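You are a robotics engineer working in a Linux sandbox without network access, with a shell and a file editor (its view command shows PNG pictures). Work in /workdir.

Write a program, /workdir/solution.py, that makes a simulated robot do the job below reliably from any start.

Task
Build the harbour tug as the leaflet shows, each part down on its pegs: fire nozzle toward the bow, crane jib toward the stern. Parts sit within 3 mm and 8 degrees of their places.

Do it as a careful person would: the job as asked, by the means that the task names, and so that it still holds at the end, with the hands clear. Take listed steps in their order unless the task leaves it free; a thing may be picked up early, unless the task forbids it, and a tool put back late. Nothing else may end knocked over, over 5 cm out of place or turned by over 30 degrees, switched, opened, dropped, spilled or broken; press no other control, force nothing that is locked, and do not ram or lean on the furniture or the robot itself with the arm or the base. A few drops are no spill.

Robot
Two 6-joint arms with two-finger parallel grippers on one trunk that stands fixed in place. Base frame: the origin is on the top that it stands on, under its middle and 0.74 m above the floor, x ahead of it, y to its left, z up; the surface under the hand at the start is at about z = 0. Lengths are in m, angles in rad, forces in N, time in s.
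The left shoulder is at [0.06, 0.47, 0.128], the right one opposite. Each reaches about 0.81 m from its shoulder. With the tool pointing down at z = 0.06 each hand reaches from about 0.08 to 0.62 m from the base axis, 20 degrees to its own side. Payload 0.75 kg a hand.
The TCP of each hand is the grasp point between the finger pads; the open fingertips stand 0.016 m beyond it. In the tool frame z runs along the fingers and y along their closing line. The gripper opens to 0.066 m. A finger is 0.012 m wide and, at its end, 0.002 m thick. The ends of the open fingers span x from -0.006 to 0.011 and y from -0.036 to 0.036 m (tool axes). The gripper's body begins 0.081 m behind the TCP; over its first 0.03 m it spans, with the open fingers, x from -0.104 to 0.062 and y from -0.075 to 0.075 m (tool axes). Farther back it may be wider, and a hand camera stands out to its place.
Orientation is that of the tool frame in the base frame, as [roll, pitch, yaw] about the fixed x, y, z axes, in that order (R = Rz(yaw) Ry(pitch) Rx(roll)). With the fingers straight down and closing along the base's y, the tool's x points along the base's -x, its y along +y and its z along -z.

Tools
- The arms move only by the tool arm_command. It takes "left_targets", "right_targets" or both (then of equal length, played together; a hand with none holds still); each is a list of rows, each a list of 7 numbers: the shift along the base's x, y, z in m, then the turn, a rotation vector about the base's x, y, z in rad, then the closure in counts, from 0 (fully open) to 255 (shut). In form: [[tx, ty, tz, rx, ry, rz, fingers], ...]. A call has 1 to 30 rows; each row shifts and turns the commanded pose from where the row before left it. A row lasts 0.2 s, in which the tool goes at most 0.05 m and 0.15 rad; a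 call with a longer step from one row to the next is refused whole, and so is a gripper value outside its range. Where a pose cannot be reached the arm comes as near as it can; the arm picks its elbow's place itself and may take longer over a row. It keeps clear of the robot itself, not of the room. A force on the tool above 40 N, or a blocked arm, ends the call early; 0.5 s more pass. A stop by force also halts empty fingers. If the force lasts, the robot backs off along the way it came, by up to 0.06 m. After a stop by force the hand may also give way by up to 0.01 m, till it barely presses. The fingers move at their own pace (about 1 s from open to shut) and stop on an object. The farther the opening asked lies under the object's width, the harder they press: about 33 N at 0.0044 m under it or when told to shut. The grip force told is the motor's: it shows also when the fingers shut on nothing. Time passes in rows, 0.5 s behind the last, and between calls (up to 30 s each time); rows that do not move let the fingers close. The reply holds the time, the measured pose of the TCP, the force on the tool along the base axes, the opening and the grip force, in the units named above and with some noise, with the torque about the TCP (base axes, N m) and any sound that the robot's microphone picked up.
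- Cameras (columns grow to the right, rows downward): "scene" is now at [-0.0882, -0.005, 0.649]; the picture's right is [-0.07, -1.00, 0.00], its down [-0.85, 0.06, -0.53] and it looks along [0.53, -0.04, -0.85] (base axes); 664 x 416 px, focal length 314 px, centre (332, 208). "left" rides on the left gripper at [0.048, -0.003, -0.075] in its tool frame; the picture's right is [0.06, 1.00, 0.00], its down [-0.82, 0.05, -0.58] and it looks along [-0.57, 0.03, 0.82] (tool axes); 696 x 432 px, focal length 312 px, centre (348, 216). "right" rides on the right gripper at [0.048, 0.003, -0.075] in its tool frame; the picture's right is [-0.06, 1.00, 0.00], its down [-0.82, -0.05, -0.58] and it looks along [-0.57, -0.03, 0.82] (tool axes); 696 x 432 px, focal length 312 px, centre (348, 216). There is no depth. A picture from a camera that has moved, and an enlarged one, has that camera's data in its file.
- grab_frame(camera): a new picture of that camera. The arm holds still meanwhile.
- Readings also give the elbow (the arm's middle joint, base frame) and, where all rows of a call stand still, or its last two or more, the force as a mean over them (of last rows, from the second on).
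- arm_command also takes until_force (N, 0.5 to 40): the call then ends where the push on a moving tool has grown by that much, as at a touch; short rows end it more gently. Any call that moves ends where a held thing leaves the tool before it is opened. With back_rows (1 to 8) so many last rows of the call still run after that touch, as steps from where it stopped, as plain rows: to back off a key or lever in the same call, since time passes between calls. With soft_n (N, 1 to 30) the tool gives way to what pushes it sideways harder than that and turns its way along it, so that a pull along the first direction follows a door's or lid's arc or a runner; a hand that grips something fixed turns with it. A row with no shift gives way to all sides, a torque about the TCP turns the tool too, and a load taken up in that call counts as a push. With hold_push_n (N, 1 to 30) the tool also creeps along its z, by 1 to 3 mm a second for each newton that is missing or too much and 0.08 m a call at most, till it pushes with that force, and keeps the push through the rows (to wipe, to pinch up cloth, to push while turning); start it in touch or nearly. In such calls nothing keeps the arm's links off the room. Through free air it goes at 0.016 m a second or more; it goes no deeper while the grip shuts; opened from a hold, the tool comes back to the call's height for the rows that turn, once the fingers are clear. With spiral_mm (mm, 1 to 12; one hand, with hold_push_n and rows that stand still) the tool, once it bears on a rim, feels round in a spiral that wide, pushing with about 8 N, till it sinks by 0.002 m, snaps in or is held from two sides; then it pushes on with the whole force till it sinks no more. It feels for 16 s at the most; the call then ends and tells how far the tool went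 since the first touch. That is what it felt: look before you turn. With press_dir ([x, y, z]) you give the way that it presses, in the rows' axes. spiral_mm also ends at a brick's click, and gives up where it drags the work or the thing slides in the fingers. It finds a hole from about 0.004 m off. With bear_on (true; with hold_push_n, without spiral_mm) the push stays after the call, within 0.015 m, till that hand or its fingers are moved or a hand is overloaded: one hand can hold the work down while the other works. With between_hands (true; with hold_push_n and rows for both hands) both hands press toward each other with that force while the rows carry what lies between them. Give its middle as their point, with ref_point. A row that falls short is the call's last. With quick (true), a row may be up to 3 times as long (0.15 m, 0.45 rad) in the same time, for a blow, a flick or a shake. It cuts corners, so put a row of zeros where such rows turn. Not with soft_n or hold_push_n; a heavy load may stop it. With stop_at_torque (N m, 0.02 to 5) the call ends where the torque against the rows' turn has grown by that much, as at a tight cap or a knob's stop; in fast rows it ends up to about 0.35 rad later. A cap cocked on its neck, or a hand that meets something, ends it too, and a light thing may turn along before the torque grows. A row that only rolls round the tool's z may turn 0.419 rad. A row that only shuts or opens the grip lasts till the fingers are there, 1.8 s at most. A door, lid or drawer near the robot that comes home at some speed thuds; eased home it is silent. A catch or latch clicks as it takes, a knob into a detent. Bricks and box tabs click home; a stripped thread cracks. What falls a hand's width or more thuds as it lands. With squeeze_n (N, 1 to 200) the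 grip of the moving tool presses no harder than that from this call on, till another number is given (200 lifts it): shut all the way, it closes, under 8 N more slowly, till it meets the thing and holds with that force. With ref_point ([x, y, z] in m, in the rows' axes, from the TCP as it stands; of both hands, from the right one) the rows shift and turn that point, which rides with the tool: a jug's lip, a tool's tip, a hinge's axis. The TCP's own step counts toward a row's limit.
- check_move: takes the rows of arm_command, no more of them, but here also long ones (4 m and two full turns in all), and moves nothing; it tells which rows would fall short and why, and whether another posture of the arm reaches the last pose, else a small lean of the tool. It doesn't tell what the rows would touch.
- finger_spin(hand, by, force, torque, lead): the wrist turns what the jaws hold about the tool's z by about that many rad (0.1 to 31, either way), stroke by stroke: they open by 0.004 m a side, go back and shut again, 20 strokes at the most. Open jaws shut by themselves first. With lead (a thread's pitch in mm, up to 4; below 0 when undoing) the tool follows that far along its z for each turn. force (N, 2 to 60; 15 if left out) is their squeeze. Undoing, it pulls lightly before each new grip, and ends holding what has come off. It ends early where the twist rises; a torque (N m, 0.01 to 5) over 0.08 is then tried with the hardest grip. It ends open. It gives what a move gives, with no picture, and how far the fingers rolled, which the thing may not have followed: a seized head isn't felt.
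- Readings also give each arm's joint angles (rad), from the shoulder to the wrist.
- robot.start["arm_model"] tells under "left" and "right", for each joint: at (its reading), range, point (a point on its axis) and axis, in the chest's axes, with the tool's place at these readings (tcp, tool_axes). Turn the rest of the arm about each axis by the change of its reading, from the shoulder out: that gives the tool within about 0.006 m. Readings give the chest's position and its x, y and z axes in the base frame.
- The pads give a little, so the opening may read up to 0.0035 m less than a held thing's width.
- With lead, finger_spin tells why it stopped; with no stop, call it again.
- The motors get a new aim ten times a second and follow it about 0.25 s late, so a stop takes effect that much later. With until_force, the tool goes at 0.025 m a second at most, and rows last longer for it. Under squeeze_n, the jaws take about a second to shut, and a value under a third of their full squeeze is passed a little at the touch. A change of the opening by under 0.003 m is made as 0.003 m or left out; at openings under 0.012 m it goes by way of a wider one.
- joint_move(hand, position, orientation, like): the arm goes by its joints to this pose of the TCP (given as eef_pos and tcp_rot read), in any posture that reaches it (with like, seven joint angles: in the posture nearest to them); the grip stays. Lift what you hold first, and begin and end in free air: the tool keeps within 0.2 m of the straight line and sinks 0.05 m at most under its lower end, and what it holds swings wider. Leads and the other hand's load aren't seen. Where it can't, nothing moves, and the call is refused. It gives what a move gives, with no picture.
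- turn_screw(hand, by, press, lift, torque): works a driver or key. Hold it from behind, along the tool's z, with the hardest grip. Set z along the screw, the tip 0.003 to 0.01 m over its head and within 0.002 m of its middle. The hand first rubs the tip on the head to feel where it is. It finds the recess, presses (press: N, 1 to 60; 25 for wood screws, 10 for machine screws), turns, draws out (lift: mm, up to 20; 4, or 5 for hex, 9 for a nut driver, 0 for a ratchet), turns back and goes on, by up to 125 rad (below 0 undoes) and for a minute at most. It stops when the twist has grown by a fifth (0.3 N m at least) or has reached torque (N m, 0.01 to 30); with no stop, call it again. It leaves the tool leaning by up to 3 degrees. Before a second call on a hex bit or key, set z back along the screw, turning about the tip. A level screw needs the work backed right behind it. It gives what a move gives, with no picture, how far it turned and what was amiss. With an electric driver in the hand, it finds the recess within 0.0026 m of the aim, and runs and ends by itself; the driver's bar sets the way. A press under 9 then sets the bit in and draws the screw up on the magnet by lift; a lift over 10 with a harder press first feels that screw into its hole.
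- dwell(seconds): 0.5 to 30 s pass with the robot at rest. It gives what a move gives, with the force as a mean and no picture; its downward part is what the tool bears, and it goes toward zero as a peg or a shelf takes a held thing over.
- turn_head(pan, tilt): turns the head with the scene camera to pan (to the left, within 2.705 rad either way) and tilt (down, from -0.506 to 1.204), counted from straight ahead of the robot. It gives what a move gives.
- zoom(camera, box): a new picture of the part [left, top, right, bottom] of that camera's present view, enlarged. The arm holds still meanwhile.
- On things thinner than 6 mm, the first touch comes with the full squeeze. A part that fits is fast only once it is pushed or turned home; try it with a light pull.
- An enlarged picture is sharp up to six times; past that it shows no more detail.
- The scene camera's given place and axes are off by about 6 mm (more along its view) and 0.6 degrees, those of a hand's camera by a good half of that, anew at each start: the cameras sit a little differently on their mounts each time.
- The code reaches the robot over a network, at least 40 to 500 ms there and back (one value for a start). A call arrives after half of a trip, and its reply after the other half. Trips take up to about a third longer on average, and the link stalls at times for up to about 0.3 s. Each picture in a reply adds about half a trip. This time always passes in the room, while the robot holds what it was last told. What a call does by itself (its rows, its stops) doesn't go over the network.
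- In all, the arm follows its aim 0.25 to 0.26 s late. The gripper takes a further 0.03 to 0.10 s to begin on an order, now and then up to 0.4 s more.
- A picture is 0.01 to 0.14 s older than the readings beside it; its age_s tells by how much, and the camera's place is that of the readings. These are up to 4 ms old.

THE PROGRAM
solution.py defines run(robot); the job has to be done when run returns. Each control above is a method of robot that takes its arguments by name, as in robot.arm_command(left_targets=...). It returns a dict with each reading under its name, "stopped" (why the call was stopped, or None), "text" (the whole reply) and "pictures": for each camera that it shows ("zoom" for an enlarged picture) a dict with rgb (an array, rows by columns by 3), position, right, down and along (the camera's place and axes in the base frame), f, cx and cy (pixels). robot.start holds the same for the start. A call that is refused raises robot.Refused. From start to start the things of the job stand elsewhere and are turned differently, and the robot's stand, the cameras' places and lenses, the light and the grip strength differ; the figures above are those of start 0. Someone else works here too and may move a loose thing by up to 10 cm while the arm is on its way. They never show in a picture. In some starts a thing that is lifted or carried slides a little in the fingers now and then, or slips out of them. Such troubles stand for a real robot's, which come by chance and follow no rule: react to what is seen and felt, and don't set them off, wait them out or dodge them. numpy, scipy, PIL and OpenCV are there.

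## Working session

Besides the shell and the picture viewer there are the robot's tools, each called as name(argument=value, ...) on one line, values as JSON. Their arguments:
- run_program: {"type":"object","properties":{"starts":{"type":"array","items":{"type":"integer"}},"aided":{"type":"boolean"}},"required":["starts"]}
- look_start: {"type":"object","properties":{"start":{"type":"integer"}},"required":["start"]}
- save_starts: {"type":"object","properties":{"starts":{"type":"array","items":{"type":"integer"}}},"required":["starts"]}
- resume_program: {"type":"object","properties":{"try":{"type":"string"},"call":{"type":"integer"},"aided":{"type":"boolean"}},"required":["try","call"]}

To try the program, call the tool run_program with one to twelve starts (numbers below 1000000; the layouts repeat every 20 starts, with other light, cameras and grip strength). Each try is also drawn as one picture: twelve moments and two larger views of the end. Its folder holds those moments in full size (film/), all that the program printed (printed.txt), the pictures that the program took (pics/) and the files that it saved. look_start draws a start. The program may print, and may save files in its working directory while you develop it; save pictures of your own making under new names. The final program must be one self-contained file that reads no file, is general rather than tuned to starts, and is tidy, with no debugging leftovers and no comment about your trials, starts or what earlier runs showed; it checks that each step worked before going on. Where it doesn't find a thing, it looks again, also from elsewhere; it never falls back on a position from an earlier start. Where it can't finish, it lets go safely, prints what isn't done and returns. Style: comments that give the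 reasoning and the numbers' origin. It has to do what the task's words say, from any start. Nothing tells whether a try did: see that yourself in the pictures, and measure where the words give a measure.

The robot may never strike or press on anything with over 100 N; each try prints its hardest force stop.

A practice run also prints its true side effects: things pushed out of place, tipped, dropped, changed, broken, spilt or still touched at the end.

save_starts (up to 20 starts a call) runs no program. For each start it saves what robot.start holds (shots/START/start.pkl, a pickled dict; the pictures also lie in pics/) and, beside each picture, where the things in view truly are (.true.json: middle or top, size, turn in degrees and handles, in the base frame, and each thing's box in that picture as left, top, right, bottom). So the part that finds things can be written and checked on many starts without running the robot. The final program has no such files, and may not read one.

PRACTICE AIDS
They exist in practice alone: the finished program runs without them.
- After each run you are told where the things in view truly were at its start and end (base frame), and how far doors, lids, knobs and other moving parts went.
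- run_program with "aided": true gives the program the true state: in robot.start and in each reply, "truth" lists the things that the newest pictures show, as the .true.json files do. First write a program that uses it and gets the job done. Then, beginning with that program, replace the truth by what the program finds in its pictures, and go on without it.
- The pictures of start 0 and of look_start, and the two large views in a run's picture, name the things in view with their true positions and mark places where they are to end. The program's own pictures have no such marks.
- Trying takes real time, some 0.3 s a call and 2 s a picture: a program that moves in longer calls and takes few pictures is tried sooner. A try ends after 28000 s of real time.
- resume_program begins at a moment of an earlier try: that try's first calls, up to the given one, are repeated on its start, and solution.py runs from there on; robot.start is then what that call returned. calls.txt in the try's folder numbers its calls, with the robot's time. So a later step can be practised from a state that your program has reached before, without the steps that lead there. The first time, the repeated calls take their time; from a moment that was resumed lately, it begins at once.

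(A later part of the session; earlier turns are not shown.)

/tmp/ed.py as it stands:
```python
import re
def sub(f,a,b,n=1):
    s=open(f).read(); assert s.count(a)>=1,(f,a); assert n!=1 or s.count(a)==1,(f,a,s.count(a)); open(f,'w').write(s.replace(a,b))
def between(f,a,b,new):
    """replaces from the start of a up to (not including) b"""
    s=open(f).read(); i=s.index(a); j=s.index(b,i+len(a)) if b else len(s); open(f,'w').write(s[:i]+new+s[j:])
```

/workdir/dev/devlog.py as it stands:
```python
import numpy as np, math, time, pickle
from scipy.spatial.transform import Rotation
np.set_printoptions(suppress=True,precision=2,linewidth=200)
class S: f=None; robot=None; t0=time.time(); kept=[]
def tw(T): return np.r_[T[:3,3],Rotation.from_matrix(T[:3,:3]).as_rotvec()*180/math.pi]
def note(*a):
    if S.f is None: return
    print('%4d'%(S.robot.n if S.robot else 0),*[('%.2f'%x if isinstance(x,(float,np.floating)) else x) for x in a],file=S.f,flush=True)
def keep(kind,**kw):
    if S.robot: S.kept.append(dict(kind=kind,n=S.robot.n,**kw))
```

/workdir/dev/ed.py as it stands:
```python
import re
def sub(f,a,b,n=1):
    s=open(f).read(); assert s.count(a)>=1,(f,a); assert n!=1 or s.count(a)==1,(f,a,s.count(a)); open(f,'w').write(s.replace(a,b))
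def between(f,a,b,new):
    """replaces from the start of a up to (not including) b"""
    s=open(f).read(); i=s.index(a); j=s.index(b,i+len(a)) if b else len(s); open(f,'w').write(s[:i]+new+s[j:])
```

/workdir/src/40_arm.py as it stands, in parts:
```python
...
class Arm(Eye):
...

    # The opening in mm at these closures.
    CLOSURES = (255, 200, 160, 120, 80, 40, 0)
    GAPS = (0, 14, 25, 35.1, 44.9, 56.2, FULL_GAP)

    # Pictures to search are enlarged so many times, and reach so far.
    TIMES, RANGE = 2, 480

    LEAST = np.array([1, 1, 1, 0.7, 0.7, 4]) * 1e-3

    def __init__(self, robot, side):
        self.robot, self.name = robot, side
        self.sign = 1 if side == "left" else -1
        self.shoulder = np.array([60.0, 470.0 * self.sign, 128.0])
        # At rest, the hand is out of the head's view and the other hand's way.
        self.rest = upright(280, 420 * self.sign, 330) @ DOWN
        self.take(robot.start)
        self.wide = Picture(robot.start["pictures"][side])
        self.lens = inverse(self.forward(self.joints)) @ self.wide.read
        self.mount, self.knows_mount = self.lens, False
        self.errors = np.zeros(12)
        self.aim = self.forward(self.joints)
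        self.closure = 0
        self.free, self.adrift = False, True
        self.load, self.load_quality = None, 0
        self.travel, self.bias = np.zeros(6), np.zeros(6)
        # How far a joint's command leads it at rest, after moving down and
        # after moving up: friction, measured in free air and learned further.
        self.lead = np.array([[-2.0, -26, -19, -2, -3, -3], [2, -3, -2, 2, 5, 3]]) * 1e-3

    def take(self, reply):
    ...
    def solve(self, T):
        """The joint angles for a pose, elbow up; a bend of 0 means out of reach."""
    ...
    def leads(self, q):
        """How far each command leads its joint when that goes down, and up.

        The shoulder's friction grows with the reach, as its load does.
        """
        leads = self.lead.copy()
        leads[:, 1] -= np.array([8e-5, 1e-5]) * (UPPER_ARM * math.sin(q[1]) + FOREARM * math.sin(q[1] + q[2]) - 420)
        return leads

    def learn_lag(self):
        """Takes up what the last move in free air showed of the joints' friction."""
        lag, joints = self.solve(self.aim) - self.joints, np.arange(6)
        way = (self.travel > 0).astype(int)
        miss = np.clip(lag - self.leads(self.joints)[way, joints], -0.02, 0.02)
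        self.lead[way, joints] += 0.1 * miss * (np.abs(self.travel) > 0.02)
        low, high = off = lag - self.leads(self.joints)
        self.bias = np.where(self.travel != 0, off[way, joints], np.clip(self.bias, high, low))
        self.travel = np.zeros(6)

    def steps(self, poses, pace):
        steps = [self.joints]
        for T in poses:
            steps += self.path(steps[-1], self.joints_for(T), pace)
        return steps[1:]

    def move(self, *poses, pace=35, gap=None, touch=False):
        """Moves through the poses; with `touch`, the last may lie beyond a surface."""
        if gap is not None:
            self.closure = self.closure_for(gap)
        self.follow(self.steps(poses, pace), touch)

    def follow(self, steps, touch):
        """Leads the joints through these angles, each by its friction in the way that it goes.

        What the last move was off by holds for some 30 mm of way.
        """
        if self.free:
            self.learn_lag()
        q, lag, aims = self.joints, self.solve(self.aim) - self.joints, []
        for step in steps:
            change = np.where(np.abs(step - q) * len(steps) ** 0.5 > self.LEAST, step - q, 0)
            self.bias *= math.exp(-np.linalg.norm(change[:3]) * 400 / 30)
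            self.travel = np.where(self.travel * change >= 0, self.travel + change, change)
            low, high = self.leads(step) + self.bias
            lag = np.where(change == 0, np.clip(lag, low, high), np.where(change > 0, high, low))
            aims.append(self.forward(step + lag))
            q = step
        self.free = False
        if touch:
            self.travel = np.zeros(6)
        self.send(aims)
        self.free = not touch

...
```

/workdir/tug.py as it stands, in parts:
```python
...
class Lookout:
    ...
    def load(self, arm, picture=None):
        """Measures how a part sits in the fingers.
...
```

```bash
cd /workdir; cat > /tmp/e.py <<'E'
from ed import *
sub('src/40_arm.py','''        # How far a joint's command leads it at rest, after moving down and
        # after moving up: friction, measured in free air and learned further.
        self.lead = np.array([[-2.0, -26, -19, -2, -3, -3], [2, -3, -2, 2, 5, 3]]) * 1e-3
''','''        # How far a joint's command leads it at rest, friction apart; it is learned further.
        self.sag = np.array([0.5, -16.8, -11.5, 0, 3, 0]) * 1e-3
''')
sub('src/40_arm.py','''    LEAST = np.array([1, 1, 1, 0.7, 0.7, 4]) * 1e-3
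''','''    # How far a joint stops short for its friction, as measured in free air,
    # and the least move that is asked of it (rad).
    FRICTION = np.array([1.7, 12.3, 7.2, 1.5, 3.3, 2.0]) * 1e-3
    LEAST = np.array([1, 1, 1, 0.7, 0.7, 4]) * 1e-3
''')
sub('src/40_arm.py','''        leads = self.lead.copy()
        leads[:, 1] -= np.array([8e-5, 1e-5])''','''        leads = self.sag + np.outer((-1, 1), self.FRICTION)
        leads[:, 1] -= np.array([7.3e-5, 1.4e-5])''')
between('src/40_arm.py',"    def learn_lag(self):","    def steps(",'''    def learn_lag(self):
        """Takes up how far the last move in free air left the joints behind their command.

        The sag drifts with the posture. Of what it leaves, three quarters carry over to the next move.
        """
        lag, joints = self.solve(self.aim) - self.joints, np.arange(6)
        way = (self.travel > 0).astype(int)
        miss = np.clip(lag - self.leads(self.joints)[way, joints], -0.02, 0.02)
        self.sag += 0.3 * miss * (np.abs(self.travel) > 0.02)
        low, high = off = lag - self.leads(self.joints)
        self.bias = np.where(self.travel != 0, 0.75 * off[way, joints], np.clip(self.bias, high, low))
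        self.travel = np.zeros(6)

''')
sub('src/40_arm.py','for some 30 mm of way','for some 100 mm of way')
sub('src/40_arm.py','* 400 / 30)','* 400 / 100)')
E
./py /tmp/e.py; grep -h -B9 "STOP" runs/019*/notes.txt | grep -E "PICK|grip gap|load q|route|STOP|SET" | cut -c1-120; ./py - <<'E'
import pickle,glob,numpy as np
for d in sorted(glob.glob('/workdir/runs/0[12]*_start*')):
    L=pickle.load(open(d+'/log.pkl','rb')) if glob.glob(d+'/log.pkl') else []
    for i,e in enumerate(L):
        if e['res'] and e['res'].get('stopped') and 'left the tool' in e['res']['stopped']:
            s='left' if 'left_targets' in e['kw'] else 'right'
            print(d[-11:],e['n'],e['res']['stopped'][:18],len(e['kw'][s+'_targets']),[(x['name'][:4],x['res'].get(s+'_eef_pos',[0,0,0])[2],x['res'].get('clock')) for x in L[i-4:i+1]])
E
```

```text
 528    route left grade 0 height 151.64 pull 0
 532 PICK deckhouse left cost 1.54 direct True width 52 lean 30.00 at [389.15 327.49   0.8   -0.28  -0.51 125.53] q [-0.
 537    grip gap 51.20 of 52 [-0.11 -0.08  0.23 -0.17  0.07  0.21]
 538    STOP clock: 869.5
 585    grip gap 17.70 of 38.51 [ 2.05  0.81 -0.04  0.11  0.1   0.  ]
 587    load q 0.07 [-0.71  0.27 -0.56  0.12  0.29 -0.02]
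 587    load q 0.12 [-17.06   0.28  -6.72  -0.14  -4.52   0.94]
 587    load q 0.51 [  7.59  -1.02   6.66   6.45   2.27 -40.67]
 587    route right grade 1 height 85.64 pull 0
 587    route right grade 0 height 105.64 pull 0
 591 SET DOWN lifeboat [  90. -240.    0.    0.    0.    0.]
 592    load q 0.32 [ 0.54 -0.05  0.23 -0.45 -1.41  0.9 ]
 592    load q 0.75 [  2.92   0.56  -5.03   1.7  -39.55  -1.42]
 593    STOP clock: 861.3
 687    route left grade 0 height 148.27 pull 0
 691 PICK deckhouse left cost 0.74 direct True width 52 lean 0.00 at [309.54 339.91  -0.24  -0.43  -0.08 107.83] q [-0.4
 696    grip gap 51.20 of 52 [-0.91  0.82  0.21  0.06  0.03  0.24]
 697    STOP clock: 937.9
019_start41 538 stopped in row 6 ( 6 [('zoom', 0, None), ('arm_', 0.0459, 863.0), ('arm_', 0.024, 864.8), ('arm_', 0.0237, 867.0), ('arm_', 0.0518, 869.5)]
019_start47 697 stopped in row 6 ( 6 [('zoom', 0, None), ('arm_', 0.0491, 932.2), ('arm_', 0.0253, 934.0), ('arm_', 0.0252, 935.7), ('arm_', 0.0501, 937.9)]
020_start48 786 stopped in row 6 ( 6 [('zoom', 0, None), ('arm_', 0.0423, 1089.1), ('arm_', 0.0242, 1090.9), ('arm_', 0.0246, 1092.7), ('arm_', 0.0478, 1095.3)]
```

```bash
cd /workdir; ls; cat build.sh; wc -l src/*.py; ls dev; cat solution.py; cat dev/drive.py
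```

```text
__pycache__
build.sh
dev
final.py
fits
old019
pics
py
rooms
runs
shots
solution.py
src
start0
tools
tug.py
#!/bin/bash
# tug.py: development build (lines marked #D are switched on); final.py: the same without them
cd /workdir
cat src/*.py | sed -E 's/^( *)#D /\1/' > tug.py
cat src/*.py | grep -vE '^ *#D ' > final.py
    16 src/00_head.py
   260 src/10_geometry.py
     8 src/20_paint.py
   191 src/25_kit.py
   154 src/30_vision.py
    91 src/35_fit.py
    57 src/36_scan.py
   175 src/37_survey.py
   315 src/40_arm.py
    66 src/45_gauge.py
   126 src/50_room.py
   147 src/55_plan.py
   243 src/60_look.py
   255 src/70_build.py
  2104 total
__pycache__
an1.py
an2.py
an3.py
an4.py
base.py
blob1.py
card1.py
col1.py
collect.py
devlog.py
drive.py
ed.py
exp1.py
exp2.py
exp3.py
exp4.py
exp5.py
exp6.py
exp7.py
finger.txt
fit1.py
fit2.py
fit3.py
fit4.py
fitmodel.py
hull0.txt
hull1.txt
hull2.txt
hull3.txt
hullscan.py
inhand.py
kin.py
lag.pkl
lag.py
lagdata.py
laggp.py
mock.py
models0.txt
models1.txt
models1a.txt
models2.txt
models3.txt
ov.py
pics.py
refine.py
refit.py
replay.py
saverooms.py
scan1.py
scan2.py
selfcol.npy
slips.py
survey.pkl
sv.py
sv2.py
sv3.py
svdebug.py
t1.py
t2.py
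t3.py
t4.py
t5.py
views1.pkl
views3.pkl
import sys; sys.path[:0]=['/workdir','/workdir/dev']
from drive import run
"""development entry: logs every call and note"""
import sys,time,traceback,pickle; sys.path[:0]=['/workdir','/workdir/dev']
import devlog
from base import Rec
import importlib.util, shutil, os
def load():
    shutil.copy('/workdir/tug.py','tug_used.txt')
    import tug; return tug
def run(robot0,what=None):
    import cv2,resource; cv2.setNumThreads(1)
    tug=load(); robot=Rec(robot0); devlog.S.robot=robot; devlog.S.f=open('notes.txt','w'); devlog.S.kept=[]; t=time.time()
    try: (what or tug.run)(robot)
    except Exception: devlog.note(traceback.format_exc()); print(traceback.format_exc()[-600:])
    finally: robot.save(); pickle.dump(devlog.S.kept,open('kept.pkl','wb')); devlog.note('real',time.time()-t,'cpu',time.process_time(),'MB',resource.getrusage(0).ru_maxrss/1e3); print('calls',robot.n,'real %.0f'%(time.time()-t))
```

```bash
cd /workdir; cat src/00_head.py src/10_geometry.py src/20_paint.py src/25_kit.py
```

```text
"""Builds the harbour tug: twenty parts, each found, picked up and set on its pegs."""

import collections
import contextlib
import copy
import dataclasses
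import functools
import itertools
import math
import re

import cv2
import numpy as np
from scipy.spatial.transform import Rotation
#D from devlog import note, tw, keep

# --------------------------------------------------------------------------
# Rigid motions. Lengths are in mm throughout; only the robot's calls use m.
# --------------------------------------------------------------------------

UP = np.array([0.0, 0.0, 1.0])
DEG = math.pi / 180


def pose(place=(0, 0, 0), turn=None):
    T = np.eye(4)
    T[:3, 3] = place
    if turn is not None:
        T[:3, :3] = turn
    return T


def rotation(vector):
    return cv2.Rodrigues(np.array(vector, float))[0]


def rotation_vector(R):
    return Rotation.from_matrix(R).as_rotvec()


def upright(x, y, z, yaw=0.0):
    return pose((x, y, z), rotation((0, 0, yaw)))


def raised(T, height):
    return pose((0, 0, height)) @ T


def inverse(T):
    return pose(-T[:3, :3].T @ T[:3, 3], T[:3, :3].T)


def carry(T, points):
    return np.asarray(points) @ T[:3, :3].T + T[:3, 3]


def twist(step):
    """The pose for a shift and a rotation vector."""
    return pose(step[:3], rotation(step[3:]))


def untwist(T):
    return np.concatenate([T[:3, 3], rotation_vector(T[:3, :3])])


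def yaw_of(T):
    return math.atan2(T[1, 0] - T[0, 1], T[0, 0] + T[1, 1])


def tilt_of(T):
    return math.acos(np.clip(T[2, 2], -1, 1))


def wrap(angle):
    return (angle + math.pi) % (2 * math.pi) - math.pi


def unit(v):
    v = np.asarray(v, float)
    return v / np.maximum(np.linalg.norm(v, axis=-1, keepdims=True), 1e-12)


def apart(A, B, mm, degrees):
    """Whether two poses differ by more than so much."""
    step = untwist(inverse(A) @ B)
    return np.linalg.norm(step[:3]) > mm or np.linalg.norm(step[3:]) > degrees * DEG


def spread(mm, degrees):
    """Covariance of a pose from its standard deviations (one, or one an axis)."""
    sigma = np.concatenate([np.ones(3) * mm, np.ones(3) * DEG * np.array(degrees)])
    return np.diag(sigma ** 2)


def adjoint(T):
    """Takes a small twist from the frame that T carries into the outer one."""
    A = np.zeros((6, 6))
    A[:3, :3] = A[3:, 3:] = T[:3, :3]
    A[:3, 3:] = np.cross(T[:3, 3], T[:3, :3].T).T
    return A


# --------------------------------------------------------------------------
# Shapes: every piece is a skin over a stack of rings.
# --------------------------------------------------------------------------

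def rounded(length, width, radius, z):
    """A level ring: a rectangle whose corners are arcs of four facets."""
    if radius == 0:
        return np.array([[sx * length / 2, sy * width / 2, z]
                         for sx, sy in ((1, 1), (-1, 1), (-1, -1), (1, -1))])
    return np.array([
        [sx * (length / 2 - radius) + radius * math.cos(a),
         sy * (width / 2 - radius) + radius * math.sin(a), z]
        for k, (sx, sy) in enumerate(((1, 1), (-1, 1), (-1, -1), (1, -1)))
        for a in (k + np.arange(5) / 4) * math.pi / 2])


def loft(paint, rings, at=(0, 0, 0)):
    """Rings are (length, width, corner radius, z), from the bottom up."""
    return paint, np.array([rounded(*ring) for ring in rings]) + at


def block(paint, length, width, z0, z1, radius=0, bevel=0, at=(0, 0, 0)):
    rings = [(length, width, radius, z0), (length, width, radius, z1 - bevel)]
    if bevel:
        rings.append((length - 2 * bevel, width - 2 * bevel,
                      radius and max(radius - bevel, 0.2), z1))
    return loft(paint, rings, at)


def lathe(paint, profile, at=(0, 0, 0), axis=(0, 0, 1), facets=16):
    """A turned piece; the profile is (radius, distance along the axis)."""
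    axis = unit(axis)
    u = unit(np.cross((0, 1, 0) if abs(axis[1]) < 0.9 else (0, 0, 1), axis))
    angles = np.arange(facets)[:, None] * 2 * math.pi / facets
    circle = np.cos(angles) * u + np.sin(angles) * np.cross(axis, u)
    return paint, np.array([r * circle + h * axis + at for r, h in profile])


class Shape:
    """The edges, faces and convex solids of a list of (paint, rings) pieces.

    With `solids`, only so many of the first pieces hide what is behind them.
    """

    def __init__(self, pieces, solids=None):
        self.pieces = pieces
        ends, sides, quads, normals, paints = [], [], [], [], []
        self.solids = []
        first = 0
        for number, (paint, rings) in enumerate(pieces):
            levels, n = rings.shape[:2]
            ahead = np.roll(rings, -1, axis=1)
            walls = np.stack([rings[:-1], ahead[:-1], ahead[1:], rings[1:]], 2)
            # Each cap is a fan of triangles, kept as quads with a double corner.
            low, high = (np.broadcast_to(r.mean(0), r.shape) for r in rings[[0, -1]])
            faces = np.concatenate([np.stack([low, low, ahead[0], rings[0]], 1)[None], walls,
                                    np.stack([rings[-1], ahead[-1], high, high], 1)[None]])
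            normal = unit(np.cross(faces[:, :, 2] - faces[:, :, 0], faces[:, :, 3] - faces[:, :, 1]))
            index = first + np.arange((levels + 1) * n).reshape(levels + 1, n)
            ends += [np.stack([rings, ahead], 2), np.stack([rings[:-1], rings[1:]], 2)]
            sides += [np.stack([index[:-1], index[1:]], 2),
                      np.stack([np.roll(index, 1, axis=1), index], 2)[1:-1]]
            quads.append(faces.reshape(-1, 4, 3))
            normals.append(normal.reshape(-1, 3))
            paints += [PAINT_INDEX[paint]] * index.size
            first += index.size
            if solids is None or number < solids:
                self._cut_into_solids(rings, faces, normal)
        self.ends = np.concatenate([e.reshape(-1, 2, 3) for e in ends])
        self.sides = np.concatenate([s.reshape(-1, 2) for s in sides])
        self.quads = np.concatenate(quads)
        self.normals = np.concatenate(normals)
        self.paints = np.array(paints)
        self.middles = self.quads.mean(1)
        a, b = self.sides.T
        self.convex = np.sum((self.middles[b] - self.middles[a]) * self.normals[a], 1) < 1e-6
        # Facets of a round piece meet at 22.5 degrees and are shaded smoothly.
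        self.sharp = np.sum(self.normals[a] * self.normals[b], 1) < math.cos(27 * DEG)
        self.narrow = np.linalg.norm(self.quads[:, 3] - self.quads[:, 0], axis=1) < 1.2
        self.corners = np.concatenate([rings.reshape(-1, 3) for _, rings in pieces])
        self.low, self.high = self.corners.min(0), self.corners.max(0)
        self.middle = (self.low + self.high) / 2
        self.radius = np.linalg.norm(self.corners - self.middle, axis=1).max()

    def _cut_into_solids(self, rings, faces, normal):
        """Cuts a piece at its waists, so that each length of it is convex."""
        middle = faces[:, 0].mean(1)
        waists = [k for k in range(1, len(rings) - 1)
                  if (middle[k + 1] - middle[k]) @ normal[k, 0] > 1e-6]
        cuts = [0] + waists + [len(rings) - 1]
        for lo, hi in zip(cuts, cuts[1:]):
            n = np.concatenate([normal[lo + 1:hi + 1].reshape(-1, 3), normal[[0, -1], 0]])
            points = rings[lo:hi + 1].reshape(-1, 3)
            centre = points.mean(0)
            self.solids.append((n, (points @ n.T).max(0), centre,
                                np.linalg.norm(points - centre, axis=1).max()))

    def hides(self, eye, points, margin=-0.05):
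        """Which points lie behind or in this shape, grown by the margin.

        The default shrinks it a hair, so that it doesn't hide its own edges.
        """
        hidden = np.zeros(len(points), bool)
        rays = points - eye
        length = np.linalg.norm(rays, axis=1)
        for n, offset, centre, radius in self.solids:
            to = centre - eye
            along = np.minimum(rays @ to / length, length)
            miss = to @ to - 2 * along * (rays @ to) / length + along ** 2
            near = np.flatnonzero((miss < (radius + 2 * abs(margin)) ** 2) & ~hidden)
            if len(near):
                rate = rays[near] @ n.T
                rate[np.abs(rate) < 1e-9] = 1e-9
                t = (offset + margin - n @ eye) / rate
                enter = np.where(rate < 0, t, 0).max(1)
                hidden[near] = enter < np.where(rate > 0, t, 1).min(1).clip(max=1)
        return hidden

    def distance(self, points):
        """How far outside the shape the points lie, at least."""
        return np.min([(points @ n.T - offset).max(1) for n, offset, _, _ in self.solids], 0)

    def cloud(self):
        """Points all over the shape: 3 mm apart on a part, more on larger things."""
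        spacing = max(3, self.radius / 25)
        points = []
        for a, b, c, d in self.quads:
            s, t = (np.linspace(0, 1, 2 + int(np.linalg.norm(side, axis=1).max() / spacing))
                    for side in ((b - a, c - d), (d - a, c - b)))
            s, t = s[:, None], t[:, None, None]
            points.append(((1 - t) * (a + s * (b - a)) + t * (d + s * (c - d))).reshape(-1, 3))
        points = np.vstack(points)
        return points[np.unique((points / spacing * 1.5).round(), axis=0, return_index=True)[1]]

    def outline(self, eye, step):
        """Points, about a step apart, on the edges that face the eye.

        Gives the points, their edges, their places along these (0 to 1), the
        face on the inner side of each, and whether they are on a silhouette.
        """
        front = np.sum((eye - self.middles) * self.normals, 1) > 0
        a, b = front[self.sides].T
        rim = (a != b) & self.convex
        # A bevel's faint inner edge would be drawn to the silhouette beside it.
        doubled = self.narrow & (np.bincount(self.sides[rim].ravel(), minlength=len(front)) > 0)
        edges = np.flatnonzero(rim | (a & b & self.sharp & ~doubled[self.sides].any(1)))
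        span = self.ends[edges, 1] - self.ends[edges, 0]
        sight = unit(self.ends[edges, 0] - eye)
        seen = np.linalg.norm(np.cross(span, sight), axis=1)
        total = np.cumsum(seen)
        marks = np.arange(step / 2, total[-1], step)
        k = np.searchsorted(total, marks)
        share = 1 - (total[k] - marks) / seen[k]
        edge = edges[k]
        points = self.ends[edge, 0] + share[:, None] * span[k]
        face = np.where(a[edge], *self.sides[edge].T)
        return points, edge, share, face, rim[edge]

    def surface(self, eye, count):
        """About so many points, spread evenly over the faces that the eye sees."""
        q = self.quads
        area = np.linalg.norm(np.cross(q[:, 2] - q[:, 0], q[:, 3] - q[:, 1]), axis=1)
        seen = area * np.sum(unit(eye - self.middles) * self.normals, 1).clip(min=0)
        total = np.cumsum(seen)
        k = np.arange(count) + 0.5
        face = np.searchsorted(total, k / count * total[-1])
        # The R2 low-discrepancy sequence, kept a little off the faces' borders.
        s, t = (0.1 + 0.8 * (k * c % 1)[:, None] for c in (0.7548777, 0.5698403))
        q = q[face]
        points = (1 - t) * ((1 - s) * q[:, 0] + s * q[:, 1]) + t * ((1 - s) * q[:, 3] + s * q[:, 2])
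        return points, face



# The colour of each paint on a face that looks up, where the mat and the
# table together have a brightness of 155.
PAINTS = {
    "yellow": (150, 118, 38), "orange": (208, 102, 42), "red": (165, 42, 38), "blue": (48, 76, 118),
    "brown": (138, 96, 60), "tan": (172, 150, 105), "white": (210, 206, 200), "grey": (128, 130, 131),
    "black": (54, 55, 54), "peg": (163, 163, 165), "roofing": (153, 156, 153), "glass": (35, 55, 65)}
PAINT_INDEX = {name: k for k, name in enumerate(PAINTS)}
# --------------------------------------------------------------------------
# The kit, as measured in close-up pictures. Each part's origin is the middle
# of its underside, and its x points to the bow once it is built in.
# --------------------------------------------------------------------------

PEG_HEIGHT = 7
DECK_HEIGHT = 66
BOTH = (1, -1)


def foot(paint, length, width, height=10):
    return block(paint, length, width, 0, height, 2, 0.6)


def peg(length, width, x=0, y=0, z=0):
    return block("peg", length, width, 0, PEG_HEIGHT, bevel=1.3, at=(x, y, z))


def hull_ring(inset, z):
    """The deck's border: two superelliptic ends joined by straight sides."""
    a = np.linspace(0, math.pi / 2, 17)
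    c, s = np.cos(a).clip(min=0), np.sin(a)
    bow = np.c_[49.2 + (140.8 - inset) * c ** 0.829, (66.1 - inset) * s ** 1.143]
    stern = np.c_[-128.7 - (61.3 - inset) * c ** 0.747, (66.1 - inset) * s ** 0.747]
    port = np.vstack([bow, stern[::-1]])
    ring = np.vstack([port, port[-2:0:-1] * (1, -1)])
    return np.c_[ring, np.full(len(ring), z)]


HULL_PEGS = [peg(12, 18, -158), peg(7, 24, -114), peg(12, 26, -70), peg(11, 9, -60, 48),
             peg(19, 8, -70, -48), peg(16, 16, -10), peg(10, 10, 70), peg(9, 20, 130),
             *[peg(13, 6, -140, 44 * s) for s in BOTH], *[peg(16, 7, 30, 48 * s) for s in BOTH],
             lathe("peg", [(4, 0), (4, 5.7), (2.7, 7)], (168, 0, 0))]
RAIL = ("black", np.array([hull_ring(0, -2), hull_ring(0, 0.4), hull_ring(3.5, 0.4), hull_ring(3.5, 0)]))
HULL = Shape(HULL_PEGS + [RAIL], solids=len(HULL_PEGS))

SHAPES = {name: Shape(pieces) for name, pieces in {
    "bollard": [
        foot("yellow", 22, 13),
        *[lathe("black", [(3.2, 9.5), (3.2, 18.2), (4.2, 18.8), (4.2, 19.1)], (6 * s, 0, 0)) for s in BOTH]],
    "deck hatch": [
        foot("brown", 26, 32, 12),
        *[block("black", 21, 0.6, 11, 12.05, at=(0, y, 0)) for y in (-9, -3, 3, 9)]],
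    "towing post": [
        foot("black", 15, 38),
        *[lathe("black", [(4.5, 9.5), (4.5, 27)], (0, 11 * s, 0)) for s in BOTH],
        lathe("black", [(3, -19), (3, 19)], (0, 0, 20), (0, 1, 0))],
    "towing winch": [
        foot("blue", 28, 44),
        *[lathe("blue", [(12, 17), (12, 21)], (0, 0, 18), (0, s, 0)) for s in BOTH],
        lathe("tan", [(8.6, -17), (8.6, 17)], (0, 0, 18), (0, 1, 0))],
    "capstan": [
        lathe("grey", [(7.55, 0), (7.55, 11), (6, 12.1), (4.5, 15), (4.7, 18), (7.05, 19.9), (5, 21.9)], facets=24)],
    "anchor windlass": [
        foot("grey", 18, 36), block("grey", 14, 10, 9.5, 22.5, 2, 0.8),
        *[lathe("black", [(6, 5), (4, 9), (4, 13), (6, 17)], (0, 0, 16), (0, s, 0)) for s in BOTH]],
    "crane post": [
        foot("orange", 20, 16), block("orange", 16, 13, 9.5, 36, 3), peg(10, 7, z=36)],
    "lifeboat": [
        foot("grey", 30, 16),
        loft("orange", [(32.3, 12, 4, 9.5), (46.3, 19.1, 9.2, 18.1), (32, 10, 4, 23.2)])],
    "life raft": [
        foot("grey", 26, 14),
        lathe("white", [(3.9, -13), (6.55, -11), (6.55, 11), (3.9, 13)], (0, 0, 15.1), (1, 0, 0)),
        *[lathe("red", [(6.65, -1), (6.65, 1)], (6 * s, 0, 15.1), (1, 0, 0)) for s in BOTH]],
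    "deckhouse": [
        block("white", 130, 52, 0, 26, 5, 0.6), block("roofing", 120, 44, 25, 26.2),
        peg(22, 12, 10, 0, 26), peg(8, 6, 54, 0, 26), *[peg(10, 6, -50, 15 * s, 26) for s in BOTH],
        block("brown", 11.3, 52.3, 1.5, 22, at=(-44.4, 0, 0)),
        *[lathe("glass", [(3.2, -26.15), (3.2, 26.15)], (x, 0, 16), (0, 1, 0)) for x in (-20, 0, 20, 40)]],
    "crane jib": [
        foot("orange", 28.1, 15.1, 14),
        lathe("orange", [(3.05, 0), (2.1, 40.6)], (-11, 0, 10.5), (-1, 0, 0.29)),
        block("black", 2, 2, 14, 21, at=(-48.3, 0, 0))],
    "wheelhouse": [
        block("white", 42, 40, 0, 25, 3, 0.6), peg(20, 14, z=25),
        *[block("glass", 9.4, 40.3, 11.7, 22, at=(11.5 * k, 0, 0)) for k in (-1, 0, 1)],
        *[block("glass", 42.3, 9.4, 11.7, 22, at=(0, 11.5 * k, 0)) for k in (-1, 0, 1)]],
    "fire nozzle": [
        foot("red", 15, 14, 12), lathe("red", [(4, 11), (4, 19), (2, 21)]),
        lathe("red", [(2.7, 0), (2.7, 10.8), (1.6, 17.8)], (0, 0, 18), (1, 0, 0.4))],
    "smoke stack": [
        block("yellow", 20, 15, 0, 26, 5), block("black", 20, 15, 26, 35, 5, 1.1),
        *[lathe("grey", [(2.6, 34), (2.6, 40)], (4 * s, 0, 0)) for s in BOTH]],
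    "roof": [block("red", 50, 46, 0, 10, 5, 0.6), peg(10, 7, z=10)],
    "mast": [
        foot("white", 18, 18, 11), loft("white", [(13, 13, 2, 10.5), (12, 12, 2, 44)]), peg(6, 9, z=44),
        block("white", 3, 38, 36.3, 39), *[block("yellow", 3, 3, 39, 42, at=(0, 17 * s, 0)) for s in BOTH]],
    "radar": [foot("blue", 14, 16, 11), block("blue", 6, 38, 11.5, 16, 1, 0.5)],
}.items()}

# The leaflet's steps 2 to 7, part by part: what each stands on, and where on that.
Step = collections.namedtuple("Step", "name support place")
LEAFLET = [Step(*step) for step in (
    ("bollard", "hull", (-140, 44, 0)), ("bollard", "hull", (-140, -44, 0)),
    ("deck hatch", "hull", (-158, 0, 0)), ("towing post", "hull", (-114, 0, 0)),
    ("towing winch", "hull", (-70, 0, 0)),
    ("capstan", "hull", (168, 0, 0)), ("anchor windlass", "hull", (130, 0, 0)),
    ("crane post", "hull", (-60, 48, 0)), ("lifeboat", "hull", (-70, -48, 0)),
    ("life raft", "hull", (30, 48, 0)), ("life raft", "hull", (30, -48, 0)),
    ("deckhouse", "hull", (30, 0, 0)), ("crane jib", "crane post", (0, 0, 36)),
    ("wheelhouse", "deckhouse", (10, 0, 26)), ("fire nozzle", "deckhouse", (54, 0, 26)),
    ("smoke stack", "deckhouse", (-50, 15, 26)), ("smoke stack", "deckhouse", (-50, -15, 26)),
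    ("roof", "wheelhouse", (0, 0, 25)), ("mast", "roof", (0, 0, 10)), ("radar", "mast", (0, 0, 44)))]
STEP_OF = {step.name: step for step in LEAFLET}

# How high above its underside the fingertips take a part, and its width
# between them along x and y; None where something sticks out that way. They
# go low, so that a part can slide a good way before it leaves them.
GRIPS = {
    "bollard": (2, 22, 13), "deck hatch": (2, 26, 32), "towing post": (2, 15, 38), "towing winch": (2, 28, 44),
    "capstan": (2, None, 15), "anchor windlass": (2, 18, 36), "crane post": (14, 16, 13), "lifeboat": (3, None, 19),
    "life raft": (2, 26, 14), "deckhouse": (7, None, 52), "crane jib": (3, None, 15), "wheelhouse": (8, 42, 40),
    "fire nozzle": (2, None, 14), "smoke stack": (8, 20, 15), "roof": (2, 50, 46), "mast": (15, 13, None),
    "radar": (2, 14, None)}

# These have a front and a back; the others look the same after a half turn.
ONE_WAY = {"deckhouse", "crane jib", "fire nozzle"}

# The leaflets are A3 cards that lean back; the origin is the middle of the foot.
CARD_WIDTH, CARD_HEIGHT, CARD_LEAN = 420, 297, 30 * DEG


def on_card(across, upward):
    return np.stack(np.broadcast_arrays(upward * math.sin(CARD_LEAN), across, upward * math.cos(CARD_LEAN)), -1)


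def card_border(inset):
    share = np.linspace(0.03, 0.97, 14)
    return np.vstack([*(on_card((share - 0.5) * CARD_WIDTH, up) for up in (inset, CARD_HEIGHT - inset)),
                      *(on_card(s * (CARD_WIDTH / 2 - inset), share * CARD_HEIGHT) for s in BOTH)])


CARD = Shape([("white", np.array([
    [on_card(s * CARD_WIDTH / 2, up) + (back, 0, 0) for s, back in ((1, deep), (1, 0), (-1, 0), (-1, deep))]
    for up, deep in ((0, 150), (CARD_HEIGHT, 1))]))])

# What stands in the way of hands and eyes: the hull on its stand, and the
# robot's own post and arm bases.
HULL_BODY = Shape([("black", np.array([hull_ring(0, z)[::2] for z in (-DECK_HEIGHT, 0)])),
                   block("brown", 324, 104, -DECK_HEIGHT, 14 - DECK_HEIGHT)])
ROBOT_BODY = Shape([
    lathe("black", [(52, 0), (52, 50), (42, 130)]), lathe("black", [(20, 0), (20, 430)], (0, 0, 100), (-0.25, 0, 1)),
    *[piece for s in BOTH for piece in (
        block("black", 204, 204, 0, 8, 84, at=(60, 470 * s, 0)),
        lathe("black", [(68, 0), (68, 80), (40, 150)], (60, 470 * s, 0)),
        block("black", 140, 108, 0, 60, at=(-80, 470 * s, 0)))]])

# The corners of the part of the table on which the kit is looked for.
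TABLE = ((-70, -880), (640, 640))

TIP_REACH = 16    # from the TCP to the fingertips
TIP_X = 4         # the tips' middle lies this far to the camera's side
PADS = pose((TIP_X, 0, TIP_REACH - 4))    # the middle of the pads that grip


# Sections through a finger: its span in the tool's x, its inner and outer
# faces beyond half the opening, and the distance from the tip.
FINGER = [(-22, 24, 7, 28, 92), (-27, 29, 7, 28, 72), (-17.7, 17.9, 4.5, 22.5, 46), (-1, 9, -0.13, 1.42, 0)]


def finger_pieces(gap, sections):
    return [("black", np.array([
        [[x, s * (gap / 2 + y), TIP_REACH - back] for x, y in ((x1, y1), (x0, y1), (x0, y0), (x1, y0))[::s]]
        for x0, x1, y0, y1, back in sections])) for s in BOTH]


def fingertips(gap):
    """The last 46 mm of both fingers, which are true enough to be fitted."""
    shape = Shape(finger_pieces(gap, FINGER[2:]))
    # The real fingers go on where this model is cut off: no edge shows there.
    cut = shape.ends[:, :, 2].max(1) < TIP_REACH - 45
    shape.sharp &= ~cut
    shape.convex &= ~cut
    return shape


@functools.lru_cache(maxsize=None)
def hand(gap):
    """The fingers, their rail, the camera, the box opposite it and the wrist."""
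    return Shape(finger_pieces(gap, FINGER) + [
        block("black", 54, 154, -105, -74, at=(5, 0, 0)), block("black", 38, 24, -97, -72, at=(44, 0, 0)),
        block("black", 98, 60, -145, -95, at=(-71, 0, 0)), block("black", 74, 64, -215, -100, at=(-5, 0, 0))])


@functools.lru_cache(maxsize=None)
def hand_cloud(gap):
    """Points all over the hand, closest together on the fingertips."""
    return np.vstack([fingertips(gap).cloud, hand(gap).cloud[::2]])
```

```bash
cd /workdir; cat src/30_vision.py src/35_fit.py src/36_scan.py
```

```text
# --------------------------------------------------------------------------
# Vision: shapes are fitted to pictures by their edges.
# --------------------------------------------------------------------------

class Picture:
    """A picture with its lens; `read` is the camera's pose as the robot gives it."""

    def __init__(self, data):
        self.rgb = np.asarray(data["rgb"], np.uint8)
        self.f = float(data["f"])
        # The robot counts from the picture's corner, arrays from a pixel's middle.
        self.centre = np.array([data["cx"], data["cy"]], float) - 0.5
        self.size = np.array(self.rgb.shape[1::-1])
        axes = np.array([data["right"], data["down"], data["along"]], float).T
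        self.read = pose(1000 * np.array(data["position"]), Rotation.from_matrix(axes).as_matrix())
        self._blurred = {}

    def project(self, points):
        """Pixels of points that are given in the camera's frame."""
        points = np.asarray(points)
        return self.f * points[..., :2] / np.maximum(points[..., 2:], 1) + self.centre

    def ray(self, pixel):
        return np.append((np.asarray(pixel) - self.centre) / self.f, 1)

    def inside(self, pixels, border=2):
        return np.all((pixels >= border) & (pixels <= self.size - 1 - border), axis=-1)

    def box_round(self, points, border):
        """A box of this picture's shape round the points; zooms are sharp up to six times."""
        pixels = self.project(points).clip(0, self.size) + 0.5
        low, high = pixels.min(0), pixels.max(0)
        half = self.size / 2 * np.clip(border * np.max((high - low) / self.size), 1 / 6, 1)
        middle = np.clip((low + high) / 2, half, self.size - half)
        return np.concatenate([middle - half, middle + half]).tolist()

    def with_pixels(self, rgb, corner):
        """The same view with other pixels, whose top left is this pixel here."""
        other = copy.copy(self)
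        other.rgb, other.size, other._blurred = rgb, np.array(rgb.shape[1::-1]), {}
        other.centre = self.centre - corner
        return other

    def crop(self, pixels, border):
        low = (pixels.min(0) - border).clip(0, self.size - 8).astype(int)
        high = (pixels.max(0) + border).clip(low + 8, self.size).astype(int)
        return self.with_pixels(self.rgb[low[1]:high[1], low[0]:high[0]], low)

    def blurred(self, blur):
        blur = round(max(blur, 0.5) * 4) / 4
        if blur not in self._blurred:
            self._blurred[blur] = cv2.GaussianBlur(self.rgb.astype(np.float32), (0, 0), blur)
        return self._blurred[blur]

    def colours(self, pixels, blur):
        """The colours at a 2-D array of pixels, blurred by so many pixels."""
        return cv2.remap(self.blurred(blur), pixels.astype(np.float32), None,
                         cv2.INTER_LINEAR, borderMode=cv2.BORDER_REPLICATE)


def stitch(wide, tiles):
    """Joins enlarged tiles of a wide picture, each brought to that one's exposure."""
    corners = np.array([tiles[0].centre - tile.centre for tile in tiles]).round().astype(int)
    low = corners.min(0)
    rgb = np.zeros((*(corners.max(0) - low + tiles[0].size)[::-1], 3), np.uint8)
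    for tile, (u, v) in zip(tiles, corners - low):
        same = wide.crop(wide.project([tile.ray((0, 0)) * 9, tile.ray(tile.size) * 9]), 0)
        gain = same.rgb.mean((0, 1)) / tile.rgb.mean((0, 1))
        rgb[v:v + tile.size[1], u:u + tile.size[0]] = (tile.rgb * gain + 0.5).clip(max=255)
    return tiles[0].with_pixels(rgb, low)


def hidden_by(things, points, margin):
    """Which points (camera frame) the things, each a (shape, pose), cover."""
    hidden = np.zeros(len(points), bool)
    for shape, T in things:
        back = inverse(T)
        hidden |= shape.hides(back[:3, 3], carry(back, points), margin)
    return hidden


class Edges:
    """The visible edge points of a shape at the pose T in a camera's frame."""

    def __init__(self, shape, T, picture, step, covers=(), margin=0.7):
        eye = inverse(T)[:3, 3]
        points, edge, share, face, rim = shape.outline(eye, step)
        seen = carry(T, points)
        keep = np.flatnonzero((seen[:, 2] > 20) & picture.inside(picture.project(seen), 3))
        keep = keep[~shape.hides(eye, points[keep])]
        keep = keep[~hidden_by(covers, seen[keep], margin)]
        self.picture = picture
        self.points, self.edge, self.share = points[keep], edge[keep], share[keep]
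        self.rim, self.paint = rim[keep], shape.paints[face[keep]]
        self.pixels = picture.project(seen[keep])
        self.scale = picture.f / seen[keep, 2]
        span = unit(shape.ends[self.edge, 1] - shape.ends[self.edge, 0])
        self.along = unit(picture.project(carry(T, self.points + 0.1 * span)) - self.pixels)
        self.out = self.along[:, ::-1] * (1, -1)
        inner = shape.middles[face[keep]] - self.points
        inner -= span * np.sum(inner * span, 1, keepdims=True)
        inward = picture.project(carry(T, self.points + 0.1 * unit(inner))) - self.pixels
        self.out[np.sum(inward * self.out, 1) > 0] *= -1

    def offsets(self, T):
        """How far each point has moved outward at the pose T, in pixels."""
        return np.sum((self.picture.project(carry(T, self.points)) - self.pixels) * self.out, 1)

    def slopes(self, T):
        """The change of the offsets with a small twist in the shape's frame."""
        seen = carry(T, self.points)
        depth = seen[:, 2:]
        pull = np.hstack([self.out, -np.sum(self.out * seen[:, :2], 1, keepdims=True) / depth])
        pull = (self.picture.f / depth * pull) @ T[:3, :3]
        return np.hstack([pull, np.cross(self.points, pull)])

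    def search(self, reach, blur):
        """Finds the picture's edges within a reach (pixels) across each point.

        Keeps the best few for each point: their offsets and their strengths.
        """
        pitch = max(0.5, blur / 1.5)
        half = int(reach / pitch) + 3
        ticks = np.arange(-half, half + 1) * pitch
        across = self.pixels[:, None] + ticks[:, None] * self.out[:, None]
        side = self.along[:, None] * max(1.0, 1.2 * blur)
        before, middle, after = (self.picture.colours(across + k * side, blur) for k in (-1, 0, 1))
        colour = (before + middle + after) / 3
        rise = np.linalg.norm(colour[:, 2:] - colour[:, :-2], axis=2) / (2 * pitch)
        drift = np.linalg.norm(after - before, axis=2)[:, 2:-2] / (2 * max(1.0, 1.2 * blur))
        left, peak, right = rise[:, :-2], rise[:, 1:-1], rise[:, 2:]
        place = ticks[2:-2] + pitch * (left - right) / np.minimum(2 * (left - 2 * peak + right), -1e-6)
        # A step's height is its steepest rise times 2.5 widths of its blur,
        # of which the lens gives about 0.8 pixels. An edge that runs askew
        # to the shape's is something else's.
        height = (peak - drift).clip(min=0) * 2.5 * math.hypot(blur, 0.8)
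        contrast = height / (colour[:, 2:-2].mean(2) + 40)
        strength = contrast ** 2 / (contrast ** 2 + 0.15 ** 2)
        strength *= (peak > left) & (peak >= right) & self.picture.inside(across[:, 2:-2], 1)
        best = np.argsort(-strength, axis=1)[:, :5]
        self.found = np.take_along_axis(place, best, 1).clip(-2 * reach, 2 * reach)
        self.strength = np.take_along_axis(strength, best, 1)

    def match(self, T, sigma):
        """Shares each point out among the edges near it, or none of them.

        Gives each point's mean miss in pixels and the weight that it has.
        """
        miss = self.found - self.offsets(T)[:, None]
        likely = self.strength * np.exp(-0.5 * (miss / sigma) ** 2)
        total = likely.sum(1)
        return (likely * miss).sum(1) / (total + 1e-9), total / (total + 0.15)


def edge_maps(picture, shrink):
    """For each of 12 directions, how clearly an edge crosses it at each pixel."""
    image = cv2.resize(picture.blurred(0.7 / shrink), None, fx=shrink, fy=shrink, interpolation=cv2.INTER_AREA)
    gx, gy = (cv2.Sobel(image, cv2.CV_32F, *d) / 8 for d in ((1, 0), (0, 1)))
    level = (image.mean(2) + 40) ** 2
    xx, xy, yy = ((a * b).sum(2) / level for a, b in ((gx, gx), (gx, gy), (gy, gy)))
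    rise = [np.sqrt((xx * c * c + 2 * xy * c * s + yy * s * s).clip(min=0))
            for c, s in ((math.cos(a), math.sin(a)) for a in np.arange(12) * math.pi / 12)]
    steps = [3 * (rise[k] - rise[k - 6]).clip(min=0) for k in range(12)]
    return [g * g / (g * g + 0.2 ** 2) for g in steps]


def slide(shape, picture, poses, reach, grain, covers=()):
    """Slides the outline at each pose over the picture, up to a reach (mm).

    The grain (mm) is the step of that search. Gives (score, pose, its number), best first.
    """
    outlines = [Edges(shape, T, picture, max(1.0, shape.radius / 40), covers) for T in poses]
    shown = [number for number, edges in enumerate(outlines) if len(edges.points) >= 10]
    if not shown:
        return [(0.0, poses[0], 0)]
    scale = np.median(outlines[shown[0]].scale)
    shrink = min(1.0, 1 / scale / grain)
    half = int(reach * shrink * scale) + 1
    maps = [np.pad(m, half + 1) for m in edge_maps(picture, shrink)]
    found = []
    for number in shown:
        T, edges = poses[number], outlines[number]
        cells = np.round((edges.pixels + 0.5) * shrink + 0.5).astype(int)
        ways = np.round(np.arctan2(*edges.out.T[::-1]) * 12 / math.pi).astype(int) % 12
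        score = sum(maps[k][v:v + 2 * half + 1, u:u + 2 * half + 1]
                    for (u, v), k in zip(cells, ways)) / (len(cells) + 20)
        shift = (np.array(np.unravel_index(score.argmax(), score.shape))[::-1] - half) / shrink
        was = picture.project(carry(T, edges.points.mean(0)))
        swing = np.cross(unit(picture.ray(was)), unit(picture.ray(was + shift)))
        found.append((float(score.max()), pose(turn=rotation(swing)) @ T, number))
    return sorted(found, key=lambda item: -item[0])


class Fit:
    """A shape's pose in a camera's frame, refined on the edges in its pictures.

    `guess` and `doubt` (a covariance in the shape's frame) are what is known
    beforehand. The search begins at `start`, taken to be good to `rough` mm.
    `quality` is the share of the outline that has an edge under it.
    """

    FINEST = 0.12   # mm; the models are about that true
    RUN = 5.0       # mm of edge that count as one measurement

    def __init__(self, shape, pictures, guess, doubt, covers=(), start=None, rough=1.0):
        self.shape, self.pictures, self.covers = shape, pictures, covers
        self.T = guess if start is None else start
        step = min(1.0, max(0.5, shape.radius / 50))
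        trust = np.linalg.inv(doubt)
        rounds = max(2, math.ceil(math.log(rough / self.FINEST) / math.log(1.8)) + 1)
        for sigma in np.geomspace(rough, self.FINEST, rounds):
            views = []
            for picture in pictures:
                edges = Edges(shape, self.T, picture, step * max(1, sigma), covers)
                if len(edges.points) >= 8:
                    width = max(sigma * np.median(edges.scale), 0.5)
                    edges.search(3 * width + 1, np.clip(0.4 * width, 0.6, 3))
                    views.append((edges, width))
            for _ in range(4):
                normal = trust.copy()
                pull = -trust @ untwist(inverse(guess) @ self.T)
                weights = [np.zeros(0)]
                for edges, width in views:
                    miss, weight = edges.match(self.T, width)
                    weights.append(weight)
                    slopes = edges.slopes(self.T)
                    # While the search is rough, it must be free to follow the edges.
                    weight = weight * step / self.RUN / width ** 2 * sigma / self.FINEST
                    normal += slopes.T @ (slopes * weight[:, None])
                    pull += slopes.T @ (weight * miss)
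                self.T = self.T @ twist(np.linalg.solve(normal, pull))
        weights = np.concatenate(weights)
        self.doubt = np.linalg.inv(normal)
        self.length = len(weights) * step / len(pictures)
        self.quality = weights.sum() / (len(weights) + 10)


def by_quality(fit):
    return fit.quality


def locate(shape, picture, poses, doubt, reach, covers):
    """The best fit of a part that is within a reach (mm) of one of these poses."""
    tried = slide(shape, picture, poses, reach, 0.45, covers)[:1 + len(poses) // 20]
    return max((Fit(shape, [picture], poses[k], doubt, covers, start) for _, start, k in tried[:8]), key=by_quality)

def grid(xs, ys, z):
    return np.array([(x, y, z) for x in xs for y in ys], np.float32)


def scan(level, picture, camera, inner, outer, places, yaws):
    """Tries an outline at every place and yaw, as pairs of points astride it.

    A pair counts for it where the level is 0.1 or more higher at the inner
    point. Gives each place's best score, from -1 to 1, and the yaw of that.
    """
    view = inverse(camera).astype(np.float32)
    origins = carry(view, places)[:, None]
    scores = []
    for yaw in yaws:
        turn = (view[:3, :3] @ rotation((0, 0, yaw))).astype(np.float32)
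        within, without = (cv2.remap(level, picture.project(origins + points @ turn.T).astype(np.float32), None,
                                     cv2.INTER_LINEAR, borderValue=math.nan) for points in (inner, outer))
        scores.append(np.nan_to_num(np.tanh((within - without) / 0.1)).mean(1))
    return np.max(scores, 0), np.asarray(yaws)[np.argmax(scores, 0)]


def peaks(scores, places, distance):
    """The numbers of the best places that lie so far apart, best first."""
    scores = scores.copy()
    while scores.max() > 0.3:
        yield (k := scores.argmax())
        scores[np.linalg.norm(places - places[k], axis=1) < distance] = 0


def scan_for_hull(picture, camera):
    """Rough poses that the deck may have: it has less blue in its green than the mat, and less red."""
    red, green, blue = np.log(picture.blurred(1) + 10).transpose(2, 0, 1)
    inner, outer = (hull_ring(inset, 0)[::2] for inset in (14, -8))
    places = grid(range(100, 520, 10), range(-500, 400, 10), DECK_HEIGHT)
    for other in (blue, np.maximum(red, blue)):
        scores, yaws = scan((green - other) / 2, picture, camera, inner, outer, places, np.arange(0, 360, 4) * DEG)
        for k, half in itertools.product(itertools.islice(peaks(scores, places, 50), 4), (0, math.pi)):
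            yield upright(*places[k], yaws[k] + half)


def scan_for_cards(picture, camera):
    """The standing leaflets, as (score, pose): their paper is the brightest thing about."""
    # Closing wipes out the lines that are printed near a card's border.
    level = cv2.morphologyEx(np.log(picture.rgb.mean(2, np.float32) + 10), cv2.MORPH_CLOSE, np.ones((3, 3)))
    places = grid(range(380, 640, 4), range(-700, 800, 5), 0)
    scores, yaws = scan(level, picture, camera, card_border(4), card_border(-4), places, np.arange(-9, 10, 1.5) * DEG)
    return [(scores[k], upright(*places[k], yaws[k])) for k in peaks(scores, places, 0.95 * CARD_WIDTH)]


def scan_for_wall(picture, camera):
    """The y of the wall on the right, from the dark crease along its foot, and a score."""
    line = grid(range(200, 620, 10), [0], 0)
    places = grid([0], range(-1000, -560, 3), 0)
    level = np.log(picture.rgb.mean(2, np.float32) + 10)
    scores = scan(level, picture, camera, line + (0, 9, 0), line - (0, 3, 0), places, [0])[0]
    return places[scores.argmax(), 1], scores.max()
```

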